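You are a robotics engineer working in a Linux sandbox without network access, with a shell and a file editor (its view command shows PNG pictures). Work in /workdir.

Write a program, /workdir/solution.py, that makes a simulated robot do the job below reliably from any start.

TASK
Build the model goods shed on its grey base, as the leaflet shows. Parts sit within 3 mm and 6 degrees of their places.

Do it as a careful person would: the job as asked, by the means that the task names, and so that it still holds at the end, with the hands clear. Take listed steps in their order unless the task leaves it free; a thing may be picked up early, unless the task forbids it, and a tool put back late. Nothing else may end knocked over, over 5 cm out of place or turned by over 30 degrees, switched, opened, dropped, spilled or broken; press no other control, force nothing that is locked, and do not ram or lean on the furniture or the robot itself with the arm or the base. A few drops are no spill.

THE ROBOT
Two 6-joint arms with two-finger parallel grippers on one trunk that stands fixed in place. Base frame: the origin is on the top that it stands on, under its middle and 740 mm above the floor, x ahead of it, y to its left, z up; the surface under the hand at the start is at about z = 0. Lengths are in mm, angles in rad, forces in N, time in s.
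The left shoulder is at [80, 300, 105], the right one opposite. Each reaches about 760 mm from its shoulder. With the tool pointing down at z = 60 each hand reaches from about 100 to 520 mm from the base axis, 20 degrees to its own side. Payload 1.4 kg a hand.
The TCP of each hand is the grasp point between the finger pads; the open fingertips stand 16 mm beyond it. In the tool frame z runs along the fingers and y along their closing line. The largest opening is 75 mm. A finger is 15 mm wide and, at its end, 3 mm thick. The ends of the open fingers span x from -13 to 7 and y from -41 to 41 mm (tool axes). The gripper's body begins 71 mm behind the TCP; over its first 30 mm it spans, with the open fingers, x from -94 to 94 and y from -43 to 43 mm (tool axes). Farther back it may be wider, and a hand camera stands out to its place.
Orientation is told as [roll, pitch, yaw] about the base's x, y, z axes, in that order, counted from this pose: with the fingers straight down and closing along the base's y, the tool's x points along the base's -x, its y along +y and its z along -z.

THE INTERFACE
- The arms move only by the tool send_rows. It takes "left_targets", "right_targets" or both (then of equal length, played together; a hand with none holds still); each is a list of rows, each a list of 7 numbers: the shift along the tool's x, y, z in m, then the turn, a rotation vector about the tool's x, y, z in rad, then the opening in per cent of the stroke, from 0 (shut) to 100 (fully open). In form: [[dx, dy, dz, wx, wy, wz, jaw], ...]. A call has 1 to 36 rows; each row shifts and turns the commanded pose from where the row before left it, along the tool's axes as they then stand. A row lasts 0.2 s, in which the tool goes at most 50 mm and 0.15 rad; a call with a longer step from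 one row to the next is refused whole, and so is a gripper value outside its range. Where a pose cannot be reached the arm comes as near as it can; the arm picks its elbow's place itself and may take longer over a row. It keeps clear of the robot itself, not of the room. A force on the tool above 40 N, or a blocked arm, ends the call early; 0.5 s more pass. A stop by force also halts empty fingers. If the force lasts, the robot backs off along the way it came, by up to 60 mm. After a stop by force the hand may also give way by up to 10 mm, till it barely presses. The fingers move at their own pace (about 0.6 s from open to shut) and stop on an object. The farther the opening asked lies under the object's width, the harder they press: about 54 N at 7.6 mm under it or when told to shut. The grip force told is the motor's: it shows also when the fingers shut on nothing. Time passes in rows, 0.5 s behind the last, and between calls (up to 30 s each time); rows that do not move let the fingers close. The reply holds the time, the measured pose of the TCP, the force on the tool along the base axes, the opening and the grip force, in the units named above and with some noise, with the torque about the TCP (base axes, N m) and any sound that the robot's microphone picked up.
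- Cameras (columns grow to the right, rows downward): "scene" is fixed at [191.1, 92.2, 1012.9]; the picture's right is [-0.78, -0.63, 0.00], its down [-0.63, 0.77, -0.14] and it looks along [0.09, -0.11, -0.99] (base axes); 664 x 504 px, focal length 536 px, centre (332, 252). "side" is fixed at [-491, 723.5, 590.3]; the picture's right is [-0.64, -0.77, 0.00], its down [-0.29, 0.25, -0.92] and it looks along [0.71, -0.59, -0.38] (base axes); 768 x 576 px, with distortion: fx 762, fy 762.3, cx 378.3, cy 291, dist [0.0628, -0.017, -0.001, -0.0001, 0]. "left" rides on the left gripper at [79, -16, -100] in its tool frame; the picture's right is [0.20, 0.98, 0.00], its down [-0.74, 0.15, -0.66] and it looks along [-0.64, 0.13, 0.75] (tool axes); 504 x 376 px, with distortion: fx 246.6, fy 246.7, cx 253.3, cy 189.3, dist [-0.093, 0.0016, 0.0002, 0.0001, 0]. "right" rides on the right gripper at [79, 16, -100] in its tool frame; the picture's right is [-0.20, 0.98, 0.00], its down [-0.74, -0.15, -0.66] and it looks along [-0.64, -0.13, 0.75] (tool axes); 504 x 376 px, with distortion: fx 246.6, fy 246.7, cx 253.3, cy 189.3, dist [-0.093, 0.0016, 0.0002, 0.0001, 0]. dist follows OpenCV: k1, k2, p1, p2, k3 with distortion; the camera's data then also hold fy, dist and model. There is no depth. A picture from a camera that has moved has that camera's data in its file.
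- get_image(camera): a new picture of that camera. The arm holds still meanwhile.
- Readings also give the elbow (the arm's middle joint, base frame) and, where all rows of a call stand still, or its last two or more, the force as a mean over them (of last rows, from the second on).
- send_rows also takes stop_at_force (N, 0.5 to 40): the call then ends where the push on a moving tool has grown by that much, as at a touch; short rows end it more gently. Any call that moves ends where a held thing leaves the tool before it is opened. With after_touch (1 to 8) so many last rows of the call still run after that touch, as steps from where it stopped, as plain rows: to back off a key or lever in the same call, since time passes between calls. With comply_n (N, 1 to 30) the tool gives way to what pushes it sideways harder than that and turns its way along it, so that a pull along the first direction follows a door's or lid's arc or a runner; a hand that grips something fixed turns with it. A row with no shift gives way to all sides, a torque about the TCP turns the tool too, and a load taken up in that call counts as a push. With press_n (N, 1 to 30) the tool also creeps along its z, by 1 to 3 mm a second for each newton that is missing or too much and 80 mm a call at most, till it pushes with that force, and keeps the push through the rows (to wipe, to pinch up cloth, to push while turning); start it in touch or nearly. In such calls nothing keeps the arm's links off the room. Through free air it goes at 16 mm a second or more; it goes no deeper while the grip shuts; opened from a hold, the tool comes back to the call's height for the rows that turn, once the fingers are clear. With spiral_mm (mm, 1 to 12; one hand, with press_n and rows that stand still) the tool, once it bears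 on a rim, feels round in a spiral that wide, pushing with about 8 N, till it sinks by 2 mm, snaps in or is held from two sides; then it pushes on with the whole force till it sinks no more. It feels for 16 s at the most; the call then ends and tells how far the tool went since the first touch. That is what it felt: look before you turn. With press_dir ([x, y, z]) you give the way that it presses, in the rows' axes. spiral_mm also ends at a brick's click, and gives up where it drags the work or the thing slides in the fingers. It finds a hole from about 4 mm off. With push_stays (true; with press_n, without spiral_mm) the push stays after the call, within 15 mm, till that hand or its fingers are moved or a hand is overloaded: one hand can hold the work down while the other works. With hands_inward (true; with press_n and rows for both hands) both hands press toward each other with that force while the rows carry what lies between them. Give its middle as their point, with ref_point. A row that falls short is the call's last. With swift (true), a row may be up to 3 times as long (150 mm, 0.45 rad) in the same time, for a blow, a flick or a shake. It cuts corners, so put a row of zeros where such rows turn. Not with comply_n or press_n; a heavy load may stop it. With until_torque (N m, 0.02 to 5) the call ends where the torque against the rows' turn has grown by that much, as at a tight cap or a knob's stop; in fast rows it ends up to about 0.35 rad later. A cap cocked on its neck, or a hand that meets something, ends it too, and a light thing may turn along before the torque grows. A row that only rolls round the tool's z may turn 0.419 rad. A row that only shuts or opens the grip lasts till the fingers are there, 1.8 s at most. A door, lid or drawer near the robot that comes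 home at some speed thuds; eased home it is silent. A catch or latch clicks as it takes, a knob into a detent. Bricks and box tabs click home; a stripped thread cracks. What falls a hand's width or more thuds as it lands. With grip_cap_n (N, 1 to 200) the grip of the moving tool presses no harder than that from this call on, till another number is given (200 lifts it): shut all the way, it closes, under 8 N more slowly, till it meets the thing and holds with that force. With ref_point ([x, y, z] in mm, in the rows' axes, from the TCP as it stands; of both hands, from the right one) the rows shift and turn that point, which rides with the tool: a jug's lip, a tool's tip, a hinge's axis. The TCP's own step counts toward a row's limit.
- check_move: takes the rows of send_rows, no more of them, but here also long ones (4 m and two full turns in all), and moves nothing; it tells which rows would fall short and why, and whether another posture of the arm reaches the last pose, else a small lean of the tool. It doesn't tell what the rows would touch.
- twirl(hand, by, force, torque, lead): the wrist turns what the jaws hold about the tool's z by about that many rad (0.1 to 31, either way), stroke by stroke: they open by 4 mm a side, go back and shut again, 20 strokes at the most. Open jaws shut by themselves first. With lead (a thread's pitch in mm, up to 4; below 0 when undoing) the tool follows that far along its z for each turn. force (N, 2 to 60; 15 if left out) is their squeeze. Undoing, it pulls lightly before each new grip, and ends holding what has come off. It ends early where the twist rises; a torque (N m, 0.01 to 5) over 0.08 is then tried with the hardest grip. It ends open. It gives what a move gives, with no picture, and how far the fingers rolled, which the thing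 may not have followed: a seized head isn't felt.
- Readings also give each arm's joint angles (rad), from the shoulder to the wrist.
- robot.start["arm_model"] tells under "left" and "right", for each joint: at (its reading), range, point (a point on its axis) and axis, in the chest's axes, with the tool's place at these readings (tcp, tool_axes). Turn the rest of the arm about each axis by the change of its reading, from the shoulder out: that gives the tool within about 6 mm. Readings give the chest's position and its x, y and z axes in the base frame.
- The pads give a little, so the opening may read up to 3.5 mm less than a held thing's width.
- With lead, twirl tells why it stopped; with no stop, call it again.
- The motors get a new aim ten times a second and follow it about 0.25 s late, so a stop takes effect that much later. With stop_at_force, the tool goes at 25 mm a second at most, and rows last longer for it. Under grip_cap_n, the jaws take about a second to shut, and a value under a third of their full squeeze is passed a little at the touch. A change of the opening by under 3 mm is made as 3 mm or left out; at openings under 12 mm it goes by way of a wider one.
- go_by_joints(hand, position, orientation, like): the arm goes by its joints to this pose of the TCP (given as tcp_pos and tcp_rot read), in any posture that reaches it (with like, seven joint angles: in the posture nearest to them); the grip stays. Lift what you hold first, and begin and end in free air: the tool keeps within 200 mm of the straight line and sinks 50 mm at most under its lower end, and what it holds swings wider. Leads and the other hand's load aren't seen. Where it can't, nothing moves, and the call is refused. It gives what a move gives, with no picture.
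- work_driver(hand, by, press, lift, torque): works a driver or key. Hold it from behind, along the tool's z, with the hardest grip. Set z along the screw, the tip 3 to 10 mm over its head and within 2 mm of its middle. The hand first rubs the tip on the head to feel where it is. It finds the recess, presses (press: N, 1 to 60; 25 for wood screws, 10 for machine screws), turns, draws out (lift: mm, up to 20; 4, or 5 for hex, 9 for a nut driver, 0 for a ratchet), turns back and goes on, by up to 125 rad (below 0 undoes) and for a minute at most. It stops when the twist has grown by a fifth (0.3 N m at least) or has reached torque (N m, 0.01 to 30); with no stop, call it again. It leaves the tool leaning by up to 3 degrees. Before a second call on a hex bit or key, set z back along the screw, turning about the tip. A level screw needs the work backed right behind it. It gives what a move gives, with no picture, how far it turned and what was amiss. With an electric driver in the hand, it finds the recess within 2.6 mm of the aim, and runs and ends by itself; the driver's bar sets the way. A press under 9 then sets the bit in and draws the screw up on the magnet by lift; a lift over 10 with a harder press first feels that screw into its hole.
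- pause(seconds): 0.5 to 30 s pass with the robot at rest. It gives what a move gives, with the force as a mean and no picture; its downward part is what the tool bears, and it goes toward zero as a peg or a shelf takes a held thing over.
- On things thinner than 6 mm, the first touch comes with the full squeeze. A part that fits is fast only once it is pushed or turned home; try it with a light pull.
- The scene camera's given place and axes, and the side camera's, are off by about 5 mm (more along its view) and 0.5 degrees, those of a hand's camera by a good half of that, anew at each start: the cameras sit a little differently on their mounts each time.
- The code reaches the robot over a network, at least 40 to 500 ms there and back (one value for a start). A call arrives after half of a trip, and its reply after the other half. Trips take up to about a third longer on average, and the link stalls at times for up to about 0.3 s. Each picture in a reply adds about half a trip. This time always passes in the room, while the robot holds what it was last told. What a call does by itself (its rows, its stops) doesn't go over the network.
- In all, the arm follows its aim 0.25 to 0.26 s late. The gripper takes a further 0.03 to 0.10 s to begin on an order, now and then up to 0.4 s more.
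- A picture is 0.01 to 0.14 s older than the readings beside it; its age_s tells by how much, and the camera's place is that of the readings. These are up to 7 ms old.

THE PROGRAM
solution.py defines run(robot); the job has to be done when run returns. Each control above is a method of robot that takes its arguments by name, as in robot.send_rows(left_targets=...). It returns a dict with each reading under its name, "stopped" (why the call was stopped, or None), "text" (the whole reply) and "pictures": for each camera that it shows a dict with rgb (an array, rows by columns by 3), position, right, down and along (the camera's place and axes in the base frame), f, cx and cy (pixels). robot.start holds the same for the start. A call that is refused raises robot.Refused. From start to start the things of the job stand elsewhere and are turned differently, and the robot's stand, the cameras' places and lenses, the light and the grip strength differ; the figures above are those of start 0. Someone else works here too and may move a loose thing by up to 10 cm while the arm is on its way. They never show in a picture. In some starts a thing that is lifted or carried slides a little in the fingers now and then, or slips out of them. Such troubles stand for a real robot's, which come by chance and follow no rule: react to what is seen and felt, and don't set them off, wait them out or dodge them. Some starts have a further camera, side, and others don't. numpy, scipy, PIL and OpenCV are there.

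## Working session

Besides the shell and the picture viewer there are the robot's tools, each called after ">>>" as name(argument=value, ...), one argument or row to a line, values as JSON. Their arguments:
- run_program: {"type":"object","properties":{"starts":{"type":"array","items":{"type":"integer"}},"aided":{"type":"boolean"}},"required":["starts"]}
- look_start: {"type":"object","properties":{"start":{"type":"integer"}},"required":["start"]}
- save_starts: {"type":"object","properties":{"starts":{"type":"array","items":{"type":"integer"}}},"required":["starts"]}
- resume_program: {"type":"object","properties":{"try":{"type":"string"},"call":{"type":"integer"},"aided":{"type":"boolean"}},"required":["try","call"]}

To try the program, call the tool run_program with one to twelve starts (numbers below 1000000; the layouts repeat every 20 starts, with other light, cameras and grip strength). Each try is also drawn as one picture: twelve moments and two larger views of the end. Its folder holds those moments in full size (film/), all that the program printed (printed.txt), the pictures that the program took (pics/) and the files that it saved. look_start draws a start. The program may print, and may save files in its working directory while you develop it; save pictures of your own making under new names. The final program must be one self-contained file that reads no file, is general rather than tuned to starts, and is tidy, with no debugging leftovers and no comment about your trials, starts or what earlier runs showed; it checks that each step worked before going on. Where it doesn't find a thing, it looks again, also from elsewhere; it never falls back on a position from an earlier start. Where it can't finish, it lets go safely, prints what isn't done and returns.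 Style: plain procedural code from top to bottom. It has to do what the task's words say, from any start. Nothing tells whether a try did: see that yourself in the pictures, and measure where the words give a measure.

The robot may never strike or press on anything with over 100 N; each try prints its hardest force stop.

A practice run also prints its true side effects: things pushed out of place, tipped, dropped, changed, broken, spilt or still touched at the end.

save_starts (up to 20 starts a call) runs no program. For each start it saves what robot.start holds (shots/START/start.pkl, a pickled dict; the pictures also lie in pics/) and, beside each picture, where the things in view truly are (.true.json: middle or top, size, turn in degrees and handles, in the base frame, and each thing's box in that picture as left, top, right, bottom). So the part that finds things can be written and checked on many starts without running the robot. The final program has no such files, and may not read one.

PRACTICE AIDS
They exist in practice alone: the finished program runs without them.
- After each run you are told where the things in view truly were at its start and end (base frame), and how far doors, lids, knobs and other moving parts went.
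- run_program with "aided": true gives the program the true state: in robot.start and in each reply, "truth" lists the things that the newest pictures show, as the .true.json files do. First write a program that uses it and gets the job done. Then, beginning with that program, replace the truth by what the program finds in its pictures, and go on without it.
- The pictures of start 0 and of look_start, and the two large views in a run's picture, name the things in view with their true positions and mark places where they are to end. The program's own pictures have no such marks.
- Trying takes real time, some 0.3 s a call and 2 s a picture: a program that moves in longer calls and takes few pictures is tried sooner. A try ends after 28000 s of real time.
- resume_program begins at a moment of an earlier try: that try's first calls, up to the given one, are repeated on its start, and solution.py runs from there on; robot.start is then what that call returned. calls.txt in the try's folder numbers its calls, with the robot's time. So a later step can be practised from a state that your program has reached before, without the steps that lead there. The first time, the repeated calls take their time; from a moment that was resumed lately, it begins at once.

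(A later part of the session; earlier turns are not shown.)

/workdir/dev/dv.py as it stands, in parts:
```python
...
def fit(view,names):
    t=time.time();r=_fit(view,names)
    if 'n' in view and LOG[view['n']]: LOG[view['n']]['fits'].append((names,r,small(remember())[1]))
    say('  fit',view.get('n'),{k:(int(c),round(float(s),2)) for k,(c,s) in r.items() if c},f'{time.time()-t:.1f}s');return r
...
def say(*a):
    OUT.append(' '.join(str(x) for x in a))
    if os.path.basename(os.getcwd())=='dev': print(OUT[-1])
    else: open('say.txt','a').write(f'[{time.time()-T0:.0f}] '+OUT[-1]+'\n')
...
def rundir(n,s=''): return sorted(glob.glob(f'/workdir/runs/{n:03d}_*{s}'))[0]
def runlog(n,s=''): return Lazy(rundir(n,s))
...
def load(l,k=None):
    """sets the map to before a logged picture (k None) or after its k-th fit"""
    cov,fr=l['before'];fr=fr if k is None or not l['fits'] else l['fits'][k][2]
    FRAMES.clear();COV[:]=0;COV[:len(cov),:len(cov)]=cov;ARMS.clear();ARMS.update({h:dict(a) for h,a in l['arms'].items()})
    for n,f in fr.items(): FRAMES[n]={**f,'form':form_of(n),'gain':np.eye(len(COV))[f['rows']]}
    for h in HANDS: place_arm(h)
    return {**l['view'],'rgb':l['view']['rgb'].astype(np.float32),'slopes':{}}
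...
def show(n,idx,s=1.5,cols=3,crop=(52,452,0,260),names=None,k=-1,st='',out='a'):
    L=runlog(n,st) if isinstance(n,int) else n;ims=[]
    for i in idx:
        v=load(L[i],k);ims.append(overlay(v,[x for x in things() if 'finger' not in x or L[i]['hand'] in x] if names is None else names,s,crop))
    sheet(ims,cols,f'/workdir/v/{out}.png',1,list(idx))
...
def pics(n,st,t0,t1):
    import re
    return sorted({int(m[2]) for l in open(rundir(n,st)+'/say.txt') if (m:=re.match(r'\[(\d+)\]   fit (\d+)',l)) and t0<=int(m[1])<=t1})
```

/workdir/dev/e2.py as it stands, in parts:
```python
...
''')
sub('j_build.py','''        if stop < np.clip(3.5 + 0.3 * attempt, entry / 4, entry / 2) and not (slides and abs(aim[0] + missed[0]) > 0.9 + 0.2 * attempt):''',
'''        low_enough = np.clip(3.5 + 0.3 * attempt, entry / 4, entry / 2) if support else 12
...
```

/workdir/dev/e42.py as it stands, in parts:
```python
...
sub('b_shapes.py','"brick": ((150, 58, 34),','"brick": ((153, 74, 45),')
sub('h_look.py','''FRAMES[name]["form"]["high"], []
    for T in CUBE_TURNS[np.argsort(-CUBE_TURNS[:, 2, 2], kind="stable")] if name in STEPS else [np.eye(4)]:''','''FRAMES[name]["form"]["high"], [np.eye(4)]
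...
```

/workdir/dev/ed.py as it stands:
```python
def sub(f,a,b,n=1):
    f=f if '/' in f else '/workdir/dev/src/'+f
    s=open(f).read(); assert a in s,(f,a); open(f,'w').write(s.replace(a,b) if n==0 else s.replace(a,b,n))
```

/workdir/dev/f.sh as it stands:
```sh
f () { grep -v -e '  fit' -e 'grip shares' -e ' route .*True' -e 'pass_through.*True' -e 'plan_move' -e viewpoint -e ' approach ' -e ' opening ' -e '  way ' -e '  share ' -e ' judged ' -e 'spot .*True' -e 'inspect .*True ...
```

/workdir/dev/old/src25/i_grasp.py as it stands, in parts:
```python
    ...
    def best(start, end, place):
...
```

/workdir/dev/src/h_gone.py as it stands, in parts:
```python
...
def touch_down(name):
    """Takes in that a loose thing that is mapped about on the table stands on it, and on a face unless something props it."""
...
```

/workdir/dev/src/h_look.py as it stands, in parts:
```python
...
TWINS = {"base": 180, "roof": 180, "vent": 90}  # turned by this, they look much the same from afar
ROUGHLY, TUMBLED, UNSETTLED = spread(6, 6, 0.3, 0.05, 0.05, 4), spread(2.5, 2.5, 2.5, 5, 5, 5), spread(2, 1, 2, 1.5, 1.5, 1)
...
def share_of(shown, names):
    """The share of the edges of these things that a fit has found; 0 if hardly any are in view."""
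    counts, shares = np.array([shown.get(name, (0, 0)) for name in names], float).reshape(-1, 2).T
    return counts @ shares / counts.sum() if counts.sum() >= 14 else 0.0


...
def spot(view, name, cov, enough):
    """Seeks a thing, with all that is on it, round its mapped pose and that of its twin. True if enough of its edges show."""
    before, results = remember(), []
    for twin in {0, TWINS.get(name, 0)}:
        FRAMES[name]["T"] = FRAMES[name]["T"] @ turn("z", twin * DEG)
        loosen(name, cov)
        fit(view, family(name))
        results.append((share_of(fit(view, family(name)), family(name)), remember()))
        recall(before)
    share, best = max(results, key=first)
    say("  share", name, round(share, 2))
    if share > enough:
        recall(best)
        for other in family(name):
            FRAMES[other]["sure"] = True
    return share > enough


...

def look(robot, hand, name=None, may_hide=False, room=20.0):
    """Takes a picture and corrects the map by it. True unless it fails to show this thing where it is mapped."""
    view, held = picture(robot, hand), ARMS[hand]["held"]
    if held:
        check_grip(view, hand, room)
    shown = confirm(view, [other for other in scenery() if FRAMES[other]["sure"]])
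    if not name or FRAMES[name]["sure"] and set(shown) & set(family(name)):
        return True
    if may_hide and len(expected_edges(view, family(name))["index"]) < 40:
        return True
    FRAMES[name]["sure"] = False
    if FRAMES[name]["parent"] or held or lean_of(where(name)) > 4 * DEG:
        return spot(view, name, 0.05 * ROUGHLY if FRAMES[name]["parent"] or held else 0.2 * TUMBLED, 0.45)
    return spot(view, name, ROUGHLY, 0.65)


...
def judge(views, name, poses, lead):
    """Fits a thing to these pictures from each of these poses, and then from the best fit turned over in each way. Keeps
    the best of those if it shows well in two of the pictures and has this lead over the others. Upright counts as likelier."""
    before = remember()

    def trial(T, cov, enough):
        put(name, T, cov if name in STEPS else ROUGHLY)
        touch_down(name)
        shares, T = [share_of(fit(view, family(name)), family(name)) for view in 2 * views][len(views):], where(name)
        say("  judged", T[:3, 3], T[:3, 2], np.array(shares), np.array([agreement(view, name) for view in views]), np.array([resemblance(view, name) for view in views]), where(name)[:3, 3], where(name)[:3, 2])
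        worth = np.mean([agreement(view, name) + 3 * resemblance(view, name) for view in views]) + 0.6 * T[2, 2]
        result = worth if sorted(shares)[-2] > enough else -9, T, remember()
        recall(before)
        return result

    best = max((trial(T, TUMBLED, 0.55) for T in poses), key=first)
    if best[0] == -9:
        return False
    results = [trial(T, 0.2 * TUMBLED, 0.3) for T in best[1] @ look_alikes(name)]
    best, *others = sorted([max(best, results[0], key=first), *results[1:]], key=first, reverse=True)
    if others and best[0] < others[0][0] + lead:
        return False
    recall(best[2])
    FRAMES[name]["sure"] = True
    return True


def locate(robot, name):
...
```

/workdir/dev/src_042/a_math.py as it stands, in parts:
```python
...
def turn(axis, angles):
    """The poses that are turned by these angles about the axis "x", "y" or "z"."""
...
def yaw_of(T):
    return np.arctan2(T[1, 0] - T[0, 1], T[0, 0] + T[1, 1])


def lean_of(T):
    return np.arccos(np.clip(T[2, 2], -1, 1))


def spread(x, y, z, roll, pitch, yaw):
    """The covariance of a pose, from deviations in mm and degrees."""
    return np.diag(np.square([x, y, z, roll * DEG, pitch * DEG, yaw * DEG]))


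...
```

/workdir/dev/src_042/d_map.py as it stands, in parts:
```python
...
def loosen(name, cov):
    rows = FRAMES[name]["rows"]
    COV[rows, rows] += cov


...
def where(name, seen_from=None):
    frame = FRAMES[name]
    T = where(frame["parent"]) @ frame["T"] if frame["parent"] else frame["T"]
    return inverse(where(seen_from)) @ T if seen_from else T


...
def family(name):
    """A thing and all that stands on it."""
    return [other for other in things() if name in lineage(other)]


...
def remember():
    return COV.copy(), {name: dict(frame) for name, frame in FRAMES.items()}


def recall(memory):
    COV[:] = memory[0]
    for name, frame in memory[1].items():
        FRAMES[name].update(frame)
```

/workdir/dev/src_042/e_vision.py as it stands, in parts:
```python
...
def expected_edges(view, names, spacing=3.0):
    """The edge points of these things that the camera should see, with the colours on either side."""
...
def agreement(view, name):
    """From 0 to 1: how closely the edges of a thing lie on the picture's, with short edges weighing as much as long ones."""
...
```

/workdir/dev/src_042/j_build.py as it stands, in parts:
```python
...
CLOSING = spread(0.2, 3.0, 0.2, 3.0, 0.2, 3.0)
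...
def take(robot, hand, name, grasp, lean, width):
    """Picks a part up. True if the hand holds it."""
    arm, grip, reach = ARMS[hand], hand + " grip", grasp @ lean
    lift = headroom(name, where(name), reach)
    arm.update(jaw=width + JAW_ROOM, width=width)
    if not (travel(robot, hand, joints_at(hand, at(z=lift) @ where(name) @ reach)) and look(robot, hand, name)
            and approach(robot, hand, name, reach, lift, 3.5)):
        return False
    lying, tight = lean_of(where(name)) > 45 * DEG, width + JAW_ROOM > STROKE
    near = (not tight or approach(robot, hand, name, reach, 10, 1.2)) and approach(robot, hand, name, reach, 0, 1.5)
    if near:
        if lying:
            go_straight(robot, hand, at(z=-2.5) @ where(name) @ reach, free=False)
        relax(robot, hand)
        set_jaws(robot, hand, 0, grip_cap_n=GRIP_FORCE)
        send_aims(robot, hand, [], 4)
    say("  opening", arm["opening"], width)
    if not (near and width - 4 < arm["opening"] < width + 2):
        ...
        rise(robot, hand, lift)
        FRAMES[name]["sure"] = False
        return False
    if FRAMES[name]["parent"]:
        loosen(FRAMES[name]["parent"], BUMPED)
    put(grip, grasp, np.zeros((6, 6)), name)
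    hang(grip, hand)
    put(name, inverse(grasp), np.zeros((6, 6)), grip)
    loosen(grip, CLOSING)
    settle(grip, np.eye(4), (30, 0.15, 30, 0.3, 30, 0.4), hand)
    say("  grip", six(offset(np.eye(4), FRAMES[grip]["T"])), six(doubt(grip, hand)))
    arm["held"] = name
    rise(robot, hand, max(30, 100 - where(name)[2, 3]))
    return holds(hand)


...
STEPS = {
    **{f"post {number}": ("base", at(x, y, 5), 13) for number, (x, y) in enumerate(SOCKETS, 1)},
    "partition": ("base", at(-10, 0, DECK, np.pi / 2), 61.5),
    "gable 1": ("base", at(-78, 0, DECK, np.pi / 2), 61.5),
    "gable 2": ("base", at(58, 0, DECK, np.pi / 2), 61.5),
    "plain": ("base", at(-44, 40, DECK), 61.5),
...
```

View /workdir/v/a.png

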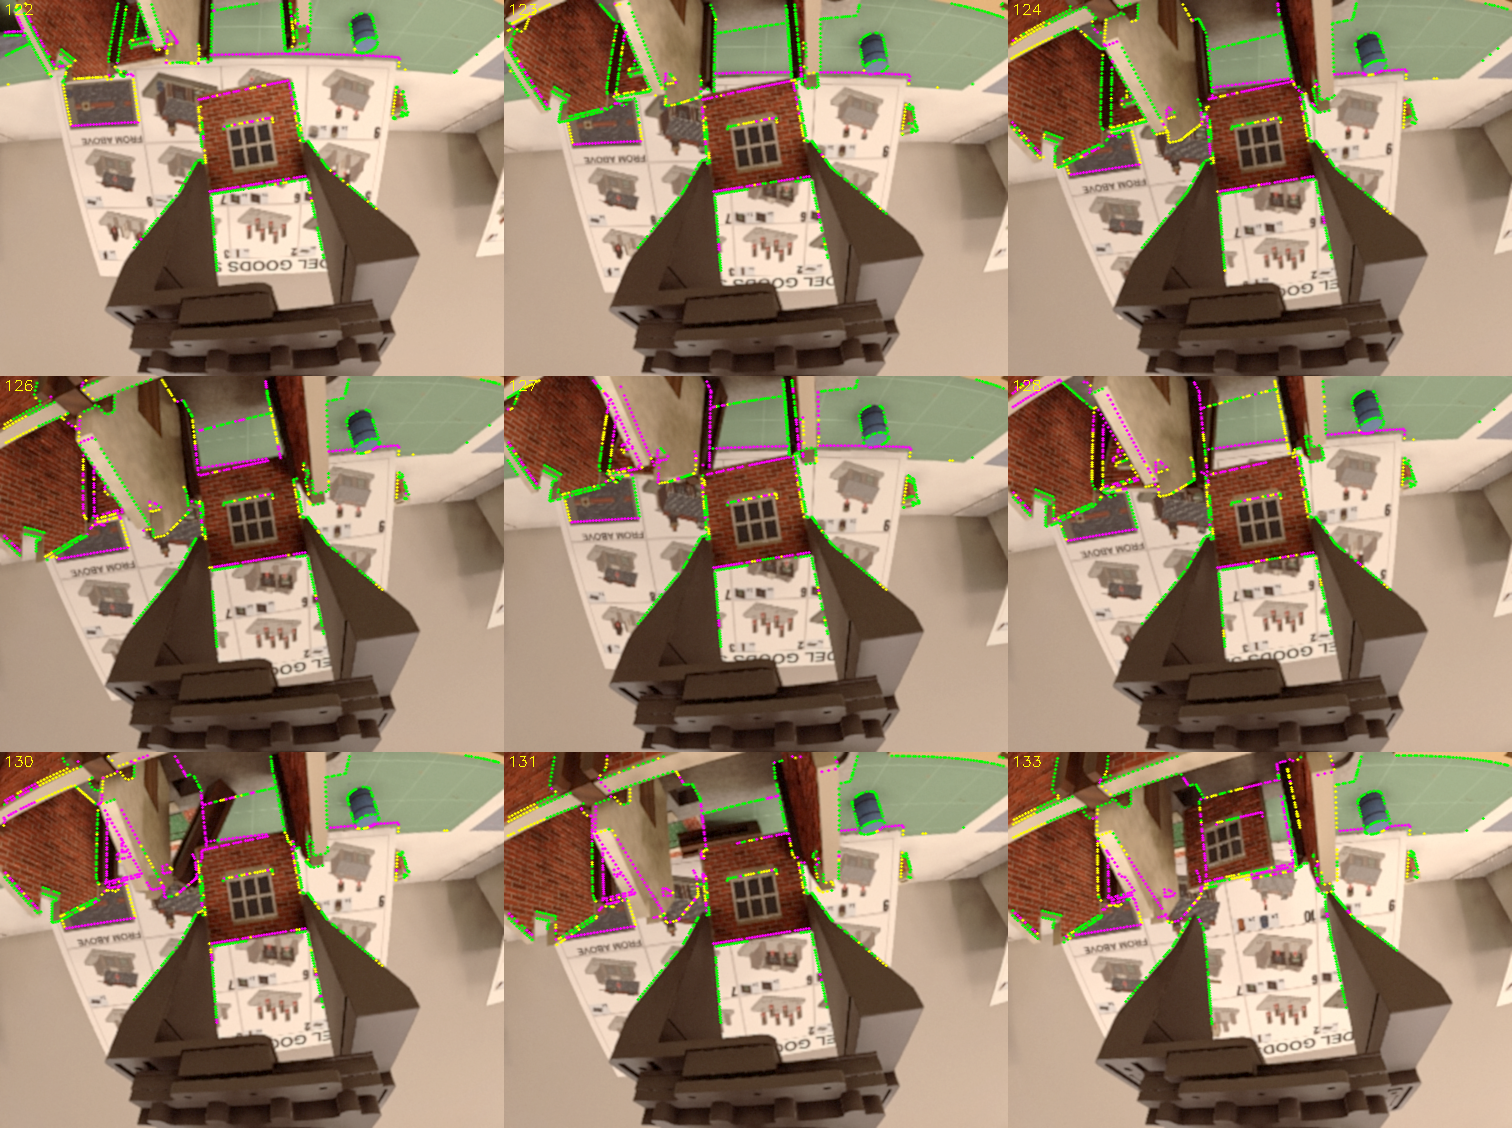

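```bash
cd /workdir/dev; . f.sh; grep -n "CHECKPOINT 1[345]" ../runs/043_start21002/say.txt; t=$(grep "CHECKPOINT 13" ../runs/043_start21002/say.txt | sed 's/\].*//; s/\[//'); t2=$(grep "CHECKPOINT 15" ../runs/043_start21002/say.txt | sed 's/\].*//; s/\[//'); f ../runs/043_start21002 $t $t2 150 | grep -v -e carry -e "STEP" | head -60
```

```text
1719:[1549] CHECKPOINT 13 clock 1622.1
1829:[1644] CHECKPOINT 14 clock 1749.1
1904:[1722] CHECKPOINT 15 clock 1849.1
[1549] CHECKPOINT 13 clock 1622.1
[1555] locate beam -> True 6.1s
[1555] seated? beam True [-132.28 -284.01 -97.77 -0.09 0.01 87.11] [0.54 0.42 0.37 0.11 0.09 0.17]
[1565] grip [-0.19 -0. -0.15 0. 0.33 0. ] [0.57 0.15 0.56 0.3 0.24 0.4 ]
[1565] rise cut 100 8 12 3.9
[1567] take left beam -> True 11.7s
[1576] seen True [-0.38 1.4 41.57 -0.02 -0.02 -0.27] 41.6 [0.59 0.22 0.56] grip [-0.19 0.01 -0.21 -0.02 0.33 0.06]
[1582] seen True [-0.01 0.44 12.92 -0.37 0.01 -0.18] 13.0 [0.62 0.19 0.63] grip [-0.2 0.02 -0.24 -0.03 0.34 0.06]
[1588] lowered, by readings [ 0.23 0.29 1.52 -0.24 0.07 -0.16] 1.6 [0. 0.] 0 missed [ 0.23 -0.26]
[1589] seen True [ 0.35 0.37 1.29 -0.29 0.11 -0.36] 1.5 [0.64 0.18 0.69] grip [-0.19 0.02 -0.27 -0.03 0.35 0.05]
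[1589] TAPS beam 1
[1589] insert left beam base -> True 22.0s
[1609] gauged beam right [-39. -6. 320.] [ 0.37 -0.05 1.85 -0.35 0.21 -0.24] [0.9 0.35 2.28]
[1623] gauged beam left [ -44. -160. 249.] [-0.09 -0. 0.27 -0.22 -0.28 -0.25] [0.68 0.33 0.54]
[1637] gauged beam right [145. 63. 239.] [-0.13 -0.07 0.35 -0.47 -0.35 -0.27] [0.54 0.25 0.33]
[1643] gauged beam right [ 19. 183. 237.] [-0.12 -0.07 0.36 -0.4 -0.31 -0.26] [0.53 0.24 0.26]
[1643] gauge beam base -> None 47.6s
[1643] seated? beam True [-0.12 -0.07 0.36 -0.4 -0.31 -0.26] [0.53 0.24 0.26 1.15 0.26 0.15]
[1643] build_step beam -> True 93.7s
[1644] CHECKPOINT 14 clock 1749.1
[1644] seated? roof True [-13.08 209. -75.16 -0.02 -0.01 -88.94] [0.12 0.15 0.15 0.04 0.04 0.04]
[1657] grip [ 0.23 -0.01 1.65 0. -0.01 -0. ] [0.5 0.15 0.5 0.3 0.23 0.4 ]
[1660] take right roof -> True 16.6s
[1673] seen True [ 1.74 1.08 18.95 0.09 -0.34 -0.4 ] 19.5 [0.3 0.19 0.25] grip [ 0.43 -0. 1.5 0.07 -0.06 0.29]
[1678] seen True [ 0.79 0.19 16.59 0.11 -0.28 0.02] 17.1 [0.26 0.16 0.24] grip [ 0.46 0.01 1.45 0.08 -0.08 0.3 ]
[1684] lowered, by readings [ 0.3 -0.23 1.25 0.06 -0.26 -0.06] 1.7 [0. 0.] 0 missed [0.8 0.27]
[1686] seen True [ 0.56 0.05 0.55 0.2 -0.38 -0.25] 1.3 [0.26 0.21 0.26] grip [ 0.51 0.02 1.39 0.09 -0.04 0.3 ]
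[1686] TAPS roof 1
[1686] insert right roof base -> True 25.2s
[1706] gauged roof left [ 18. -161. 283.] [ 0.3 -0.42 -0.07 0.04 -0.01 -0.29] [0.3 0.42 0.45]
[1721] gauged roof right [ 27. 131. 318.] [ 0.39 -0.41 -0.18 -0. 0.03 -0.31] [0.17 0.24 0.29]
[1721] gauge roof base -> None 28.5s
[1721] seated? roof True [ 0.39 -0.41 -0.18 -0. 0.03 -0.31] [0.17 0.24 0.29 0.21 0.14 0.12]
[1721] build_step roof -> True 77.2s
[1722] CHECKPOINT 15 clock 1849.1
[1722] seated? chimney True [-165.65 199.46 -117.34 0.04 0.07 36.12] [0.63 0.35 0.82 0.18 0.16 0.21]
```

```bash
cd /workdir/dev; python -c "
from dv import *
P=pics(43,'21002',1552,1680);print(P)
show(43,[P[0],P[2],P[4]]+P[6:12],1.2,3,(42,462,0,240),names=['beam'],st='21002')
"
```

```text
[159, 160, 161, 162, 163, 164, 165, 166, 167, 168, 169, 170, 171, 172, 173, 174]
```

View /workdir/v/a.png

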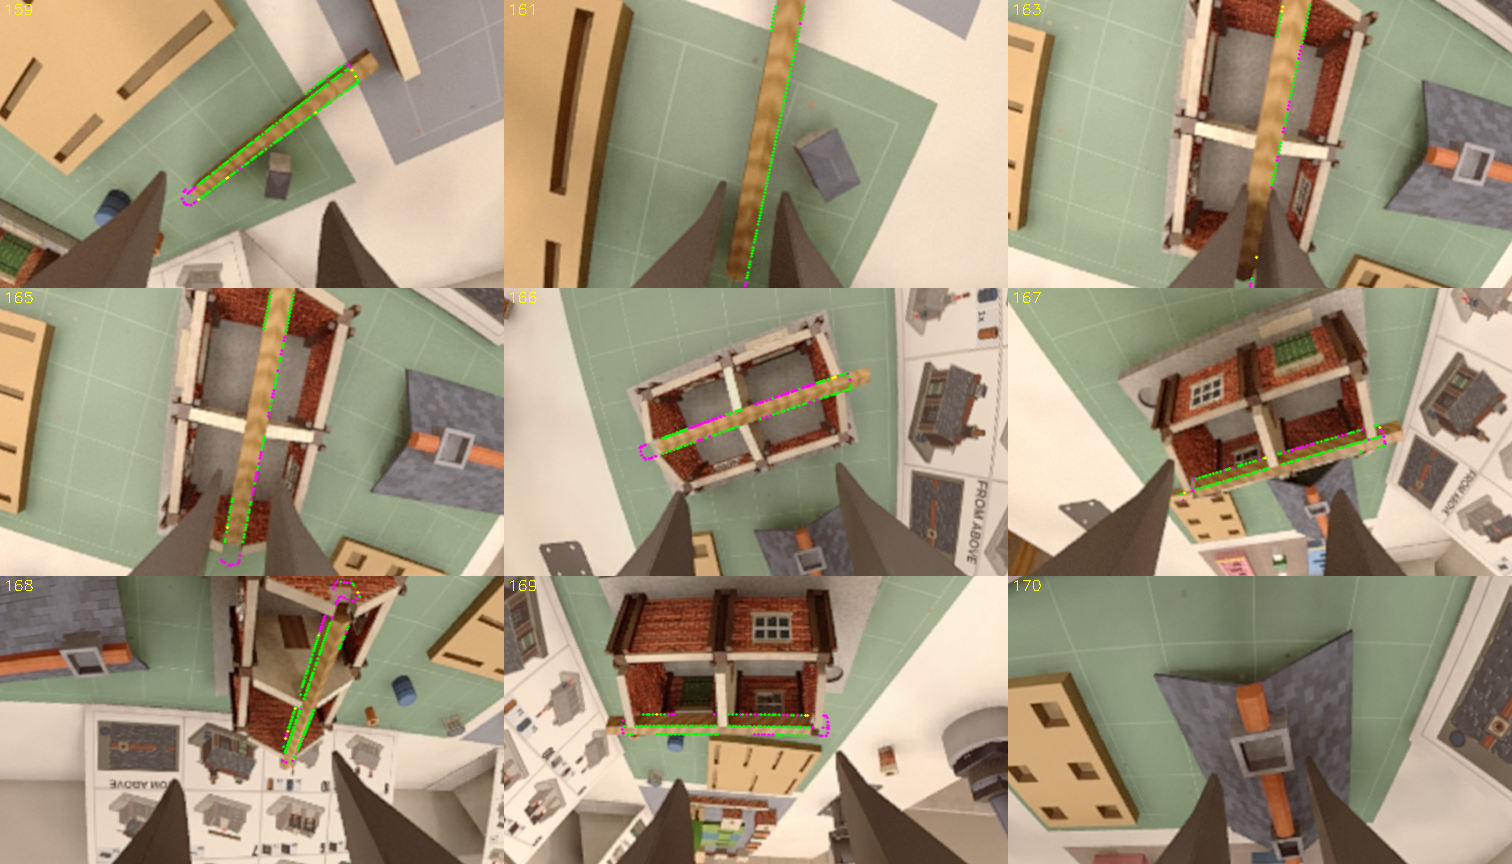

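```bash
cd /workdir/dev; cat > t91.py <<'EOF'
from dv import *
import dv,re
dv.say=lambda *a:0
def curve(v,name):
    T=FRAMES[name]['T'];out=[]
    for s in S:
        FRAMES[name]['T']=T@at(s);out.append(agreement(v,name))
    FRAMES[name]['T']=T;return np.array(out)
S=np.arange(-24,24.1,1.5)
def span(n,st,k0,k1):
    t={int(m[2]):int(m[1]) for l in open(rundir(n,st)+'/say.txt') if (m:=re.match(r'\[(\d+)\] CHECKPOINT (\d+)',l))}
    return pics(n,st,t[k0],t[k1])
name=sys.argv[1];k=list(STEPS).index(name)
for a in sys.argv[2:]:
    n,st=a.split(':');L=runlog(int(n),st);out=[];t=time.time()
    for i in span(int(n),st,k,k+1):
        v=load(L[i],-1)
        if ARMS['left']['held'] or ARMS['right']['held'] or L[i]['hand']=='scene': continue
        c=curve(v,name);z=c[np.abs(S)<2].max();j=np.where(np.abs(S)>2,c,0).argmax()
        out.append(f'{z:.2f}/{c[j]-z:+.2f}@{S[j]:.0f}')
    print(a,*out,f'{(time.time()-t)/len(out):.1f}s')
EOF
export OMP_NUM_THREADS=1; python t91.py beam 43:21002 42:4001 42:4006 42:4008 42:4010 42:4011 42:4012 42:4013 42:4016 42:4017 42:4018 > /tmp/a.txt & python t91.py roof 43:21002 42:4001 42:4006 42:4008 42:4010 > /tmp/b.txt; wait; cat /tmp/a.txt /tmp/b.txt
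```

```text
43:21002 0.60/+0.14@-14 0.63/+0.29@-12 0.54/+0.39@-12 0.57/+0.19@-20 0.53/+0.14@-14 0.67/+0.03@-14 0.59/+0.21@-12 0.53/+0.19@-12 0.4s
42:4001 0.86/-0.37@3 0.81/-0.33@3 0.73/-0.27@-3 0.85/-0.18@-3 0.86/-0.25@10 0.4s
42:4006 0.93/-0.19@3 0.82/-0.13@3 0.82/-0.10@-3 0.82/-0.09@-3 0.39/-0.12@-16 0.56/+0.25@-8 0.64/+0.03@12 0.75/+0.10@-6 0.38/+0.19@-6 0.61/+0.13@-8 0.69/+0.10@-8 0.62/+0.06@-4 0.63/+0.11@-4 0.37/+0.05@-24 0.48/+0.04@-4 0.51/+0.03@-3 0.76/-0.25@-9 0.90/-0.25@-4 0.76/-0.16@15 0.78/-0.30@-4 0.61/-0.18@3 0.73/-0.15@-9 0.90/-0.14@6 0.83/-0.13@8 0.84/-0.14@-15 0.4s
42:4008 0.74/-0.20@-3 0.68/-0.18@6 0.77/-0.31@-21 0.80/-0.06@12 0.74/-0.20@3 0.47/+0.08@3 0.84/-0.00@-6 0.4s
42:4010 0.65/-0.13@-6 0.49/-0.07@-4 0.58/-0.06@-3 0.85/-0.31@-6 0.76/-0.15@-9 0.3s
42:4011 0.82/-0.36@3 0.88/-0.38@3 0.80/-0.36@3 0.71/-0.29@3 0.86/-0.43@4 0.68/-0.23@-9 0.81/-0.03@3 0.82/-0.16@-4 0.3s
42:4012 0.83/-0.29@-21 0.80/-0.22@-21 0.83/-0.22@9 0.81/-0.24@9 0.68/-0.22@9 0.85/-0.29@-4 0.76/-0.17@-22 0.3s
42:4013 0.84/-0.34@-18 0.82/-0.35@3 0.85/-0.38@-10 0.83/-0.20@-9 0.63/-0.02@8 0.4s
42:4016 0.97/-0.09@-3 0.90/-0.39@-9 0.83/-0.34@3 0.76/-0.16@-9 0.79/-0.12@-6 0.88/-0.23@8 0.3s
42:4017 0.65/+0.07@-24 0.59/-0.18@18 0.77/-0.28@-24 0.85/-0.05@-9 0.84/-0.19@-3 0.76/-0.08@6 0.4s
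42:4018 0.87/-0.18@21 0.90/-0.20@22 0.88/-0.32@-3 0.76/-0.18@-9 0.87/-0.27@4 0.73/-0.02@10 0.4s
43:21002 0.86/-0.42@3 0.79/-0.35@3 0.80/-0.35@3 0.41/-0.07@-3 0.81/-0.36@-3 0.90/-0.46@3 1.1s
42:4001 0.45/-0.11@-4 0.33/-0.05@-3 0.42/-0.11@-3 0.43/-0.09@-4 0.40/-0.05@-4 0.39/-0.04@-4 0.88/-0.46@-3 0.80/-0.36@-3 0.76/-0.32@-3 0.49/-0.12@-3 0.80/-0.32@3 0.88/-0.44@3 1.1s
42:4006 0.82/-0.36@3 0.75/-0.28@3 0.74/-0.28@3 0.46/-0.15@-3 0.84/-0.39@-3 0.86/-0.42@-3 1.2s
42:4008 0.82/-0.39@3 0.77/-0.31@3 0.39/-0.11@-3 0.87/-0.39@-3 0.78/-0.29@3 1.2s
42:4010 0.85/-0.37@-3 0.82/-0.34@-3 0.42/-0.09@-4 0.86/-0.43@3 0.81/-0.44@3 0.43/-0.09@-3 0.85/-0.32@3 0.77/-0.27@3 1.2s
```

```bash
cd /workdir/dev; cat > e43.py <<'EOF'
from ed import sub
sub('h_look.py','''def look(robot, hand, name=None, may_hide=False, room=20.0):''','''def find_ends(view, name):
    """Slides a long part along itself to where its ends show clearly better, if there is such a place."""
    T = FRAMES[name]["T"]

    def worth(shift):
        FRAMES[name]["T"] = T @ at(shift)
        return agreement(view, name) - 0.1 * (abs(shift) > 2)

    shift = max(np.arange(-24, 25, 1.5), key=worth)
    FRAMES[name]["T"] = T @ at(shift * (abs(shift) > 2))
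    if abs(shift) > 2:
        say("NOTE ends", shift)
        loosen(name, spread(1.5, 0, 0, 0, 0, 0))


def look(robot, hand, name=None, may_hide=False, room=20.0):''')
sub('h_look.py','''    if not name or FRAMES[name]["sure"] and set(shown) & set(family(name)):
        return True
    if may_hide and len(expected_edges(view, family(name))["index"]) < 40:
        return True
    FRAMES[name]["sure"] = False
    if FRAMES[name]["parent"] or held or lean_of(where(name)) > 4 * DEG:
        return spot(view, name, 0.05 * ROUGHLY if FRAMES[name]["parent"] or held else 0.2 * TUMBLED, 0.45)
    return spot(view, name, ROUGHLY, 0.65)
''','''    if not name:
        return True
    seen = FRAMES[name]["sure"] and set(shown) & set(family(name))
    if not seen and not (may_hide and len(expected_edges(view, family(name))["index"]) < 40):
        FRAMES[name]["sure"] = False
        cov, enough = ((0.05 * ROUGHLY, 0.45) if FRAMES[name]["parent"] or held else
                       (0.2 * TUMBLED, 0.45) if lean_of(where(name)) > 4 * DEG else (ROUGHLY, 0.65))
        if not spot(view, name, cov, enough):
            return False
    if name == "beam":
        find_ends(view, name)
    return True
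''')
sub('h_look.py','''    recall(best[2])
    FRAMES[name]["sure"] = True
''','''    recall(best[2])
    loosen(name, 0.1 * TUMBLED * (name in STEPS))
    touch_down(name)
    FRAMES[name]["sure"] = True
''')
sub('j_build.py','''    loosen(grip, CLOSING)
''','''    loosen(grip, CLOSING + fallen * spread(1.5, 0, 1.5, 0, 3, 0))
''')
sub('j_build.py','''    lying, tight = lean_of(where(name)) > 45 * DEG, width + JAW_ROOM > STROKE
''','''    fallen, lying = lean_of(where(name)) > np.array([6, 45]) * DEG
    tight = width + JAW_ROOM > STROKE
''')
EOF
PYTHONPATH=. python e43.py; python -c "
from dv import *
P=pics(42,'4001',1040,1080);Q=pics(42,'4017',975,1000);print(P,Q)
show(42,P[:6],1,3,(0,504,0,300),names=['roof'],st='4001')
"
```

```text
[128, 129, 130, 131, 132, 133, 134] [127, 128, 129]
```

View /workdir/v/a.png

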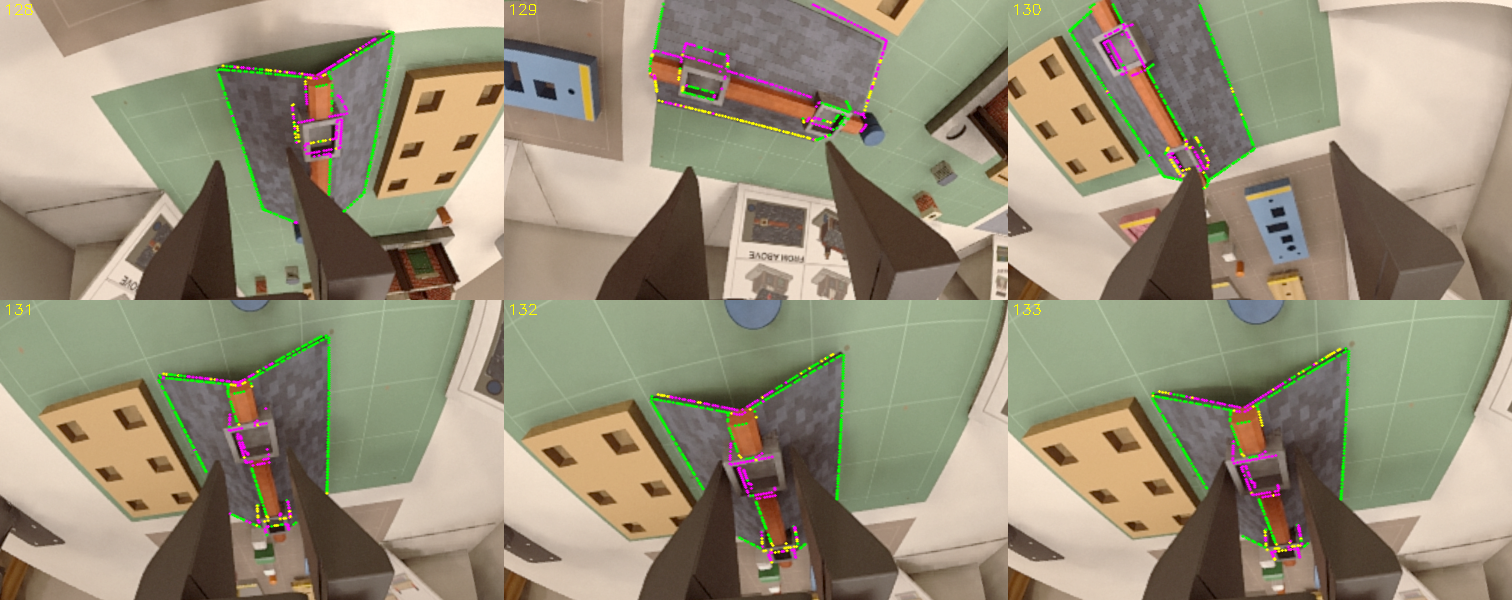

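```bash
cd /workdir/dev; grep -n -e "share roof" -e "seek roof" -e "spot roof" -e "seated. roof" ../runs/042_start4001/say.txt | cut -c1-120; awk -F'[][]' '$2>=1040 && $2<=1060' ../runs/042_start4001/say.txt | grep "fit" | sed "s/.*fit \([0-9]*\).*\('roof': ([^)]*)\).*/\1 \2/" | cut -c1-60 | tr '\n' ';'; echo; grep -h "share \(roof\|base\|vent\)" ../runs/04[023]*/say.txt | awk '{print $3, $4}' | sort | uniq -c | awk '{printf "%s:%s×%s ", $2,$3,$1}'
```

```text
16:[65] seek roof -> True 38.2s
76:[205]   share roof 0.84
77:[205] spot roof -> True 0.7s
1143:[1040]   seated? roof True [ 172.47 -255.96  -75.46    0.03   -0.07   94.82] [0.17 0.25 0.21 0.06 0.06 0.06]
1155:[1047]   share roof 0.61
1156:[1047] spot roof -> False 0.6s
1167:[1052]   share roof 0.26
1168:[1052] spot roof -> False 0.8s
1178:[1059]   share roof 0.65
1179:[1059] spot roof -> True 1.1s
1182:[1059]   seated? roof True [ 130.41 -254.73  -75.38    0.03    0.06  -85.6 ] [0.32 0.35 0.33 0.09 0.09 0.17]
1206:[1079]   share roof 0.84
1207:[1079] spot roof -> True 0.9s
1210:[1079]   seated? roof True [ 130.63 -254.87  -75.45    0.05    0.03   94.13] [0.31 0.36 0.35 0.08 0.08 0.15]
1275:[1143]   share roof 0.81
1276:[1143] spot roof -> True 1.6s
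1290:[1154]   seated? roof True [ 0.46  0.36 -0.16  0.01 -0.02 -0.11] [0.2  0.22 0.28 0.2  0.15 0.13]
1643:[1462]   seated? roof True [ 0.15  0.48 -0.18 -0.07  0.04  0.3 ] [0.18 0.27 0.3  0.27 0.14 0.13]
128 'roof': (437, 0.03);[1046]   fit 128 {'post rack': (374, 0.8), 'post 1': (50, 0.;128 'roof': (417, 0.11);128 'roof': (420, 0.1);128 'roof': (432, 0.61);128 'roof': (432, 0.61);[1051]   fit 129 {'post rack': (69, 0.86), 'wall rack': (23,;129 'roof': (350, 0.06);129 'roof': (355, 0.08);129 'roof': (391, 0.25);129 'roof': (391, 0.26);[1058]   fit 130 {'post rack': (371, 0.72)} 0.6s;130 'roof': (383, 0.23);130 'roof': (384, 0.22);130 'roof': (392, 0.64);130 'roof': (401, 0.65);
base:0.96×1 base:0.97×1 base:0.99×2 base:1.0×24 roof:0.04×1 roof:0.09×1 roof:0.11×1 roof:0.26×1 roof:0.61×1 roof:0.65×1 roof:0.73×1 roof:0.74×1 roof:0.76×2 roof:0.8×2 roof:0.81×1 roof:0.82×1 roof:0.83×3 roof:0.84×4 roof:0.85×6 roof:0.86×4 roof:0.87×5 roof:0.88×4 roof:0.89×4 roof:0.9×1 roof:0.91×5 roof:0.92×2 roof:0.93×1 roof:0.94×2 roof:0.95×1 roof:0.96×6 roof:0.97×2 vent:0.27×1 vent:0.39×2 vent:0.48×1 vent:0.5×2 vent:0.57×1 vent:0.61×1 vent:0.64×1 vent:0.7×3 vent:0.72×1 vent:0.74×3 vent:0.75×3 vent:0.76×1 vent:0.79×5 vent:0.8×2 vent:0.81×2 vent:0.82×1 vent:0.84×1 vent:0.85×2 vent:0.86×1 vent:0.88×2 vent:0.89×1 vent:0.9×1 vent:0.91×3 vent:0.92×4 vent:0.93×2 vent:0.94×2 vent:0.95×1 vent:0.96×1 vent:0.97×1 vent:1.0×4 
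```

```bash
cd /workdir/dev; cat > e44.py <<'EOF'
from ed import sub
sub('h_look.py','''    before, results = remember(), []
    for twin in {0, TWINS.get(name, 0)}:
        FRAMES[name]["T"] = FRAMES[name]["T"] @ turn("z", twin * DEG)
        loosen(name, cov)
        fit(view, family(name))
        results.append((share_of(fit(view, family(name)), family(name)), remember()))
        recall(before)
    share, best = max(results, key=first)
''','''    before, results = remember(), []
    for _ in range(3 if name in TWINS else 1):
        if results:
            FRAMES[name]["T"] = max(results, key=first)[1][1][name]["T"] @ turn("z", TWINS[name] * DEG)
        loosen(name, cov)
        fit(view, family(name))
        results.append((share_of(fit(view, family(name)), family(name)), remember()))
        recall(before)
    share, best = max(results, key=first)
''')
EOF
PYTHONPATH=. python e44.py; cat > t92.py <<'EOF'
from dv import *
import dv
L=runlog(42,'4001')
for i in (128,130,128,130):
    v=load(L[i],0);dv.say=lambda *a:a[0]=='  share' and print(*a);print(spot(v,'roof',ROUGHLY,.65),yaw_of(where('roof','base'))/DEG)
EOF
python t92.py
```

```text
  share roof 0.81
True 94.49084721424711
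  share roof 0.96
True 94.41117886706598
  share roof 0.81
True 94.48942881317431
  share roof 0.96
True 94.4087347458534
```

```bash
cd /workdir/dev; rm -rf src_044; cp -r src src_044; cp main_drop.py ../solution.py
```

```text
(no output)
```

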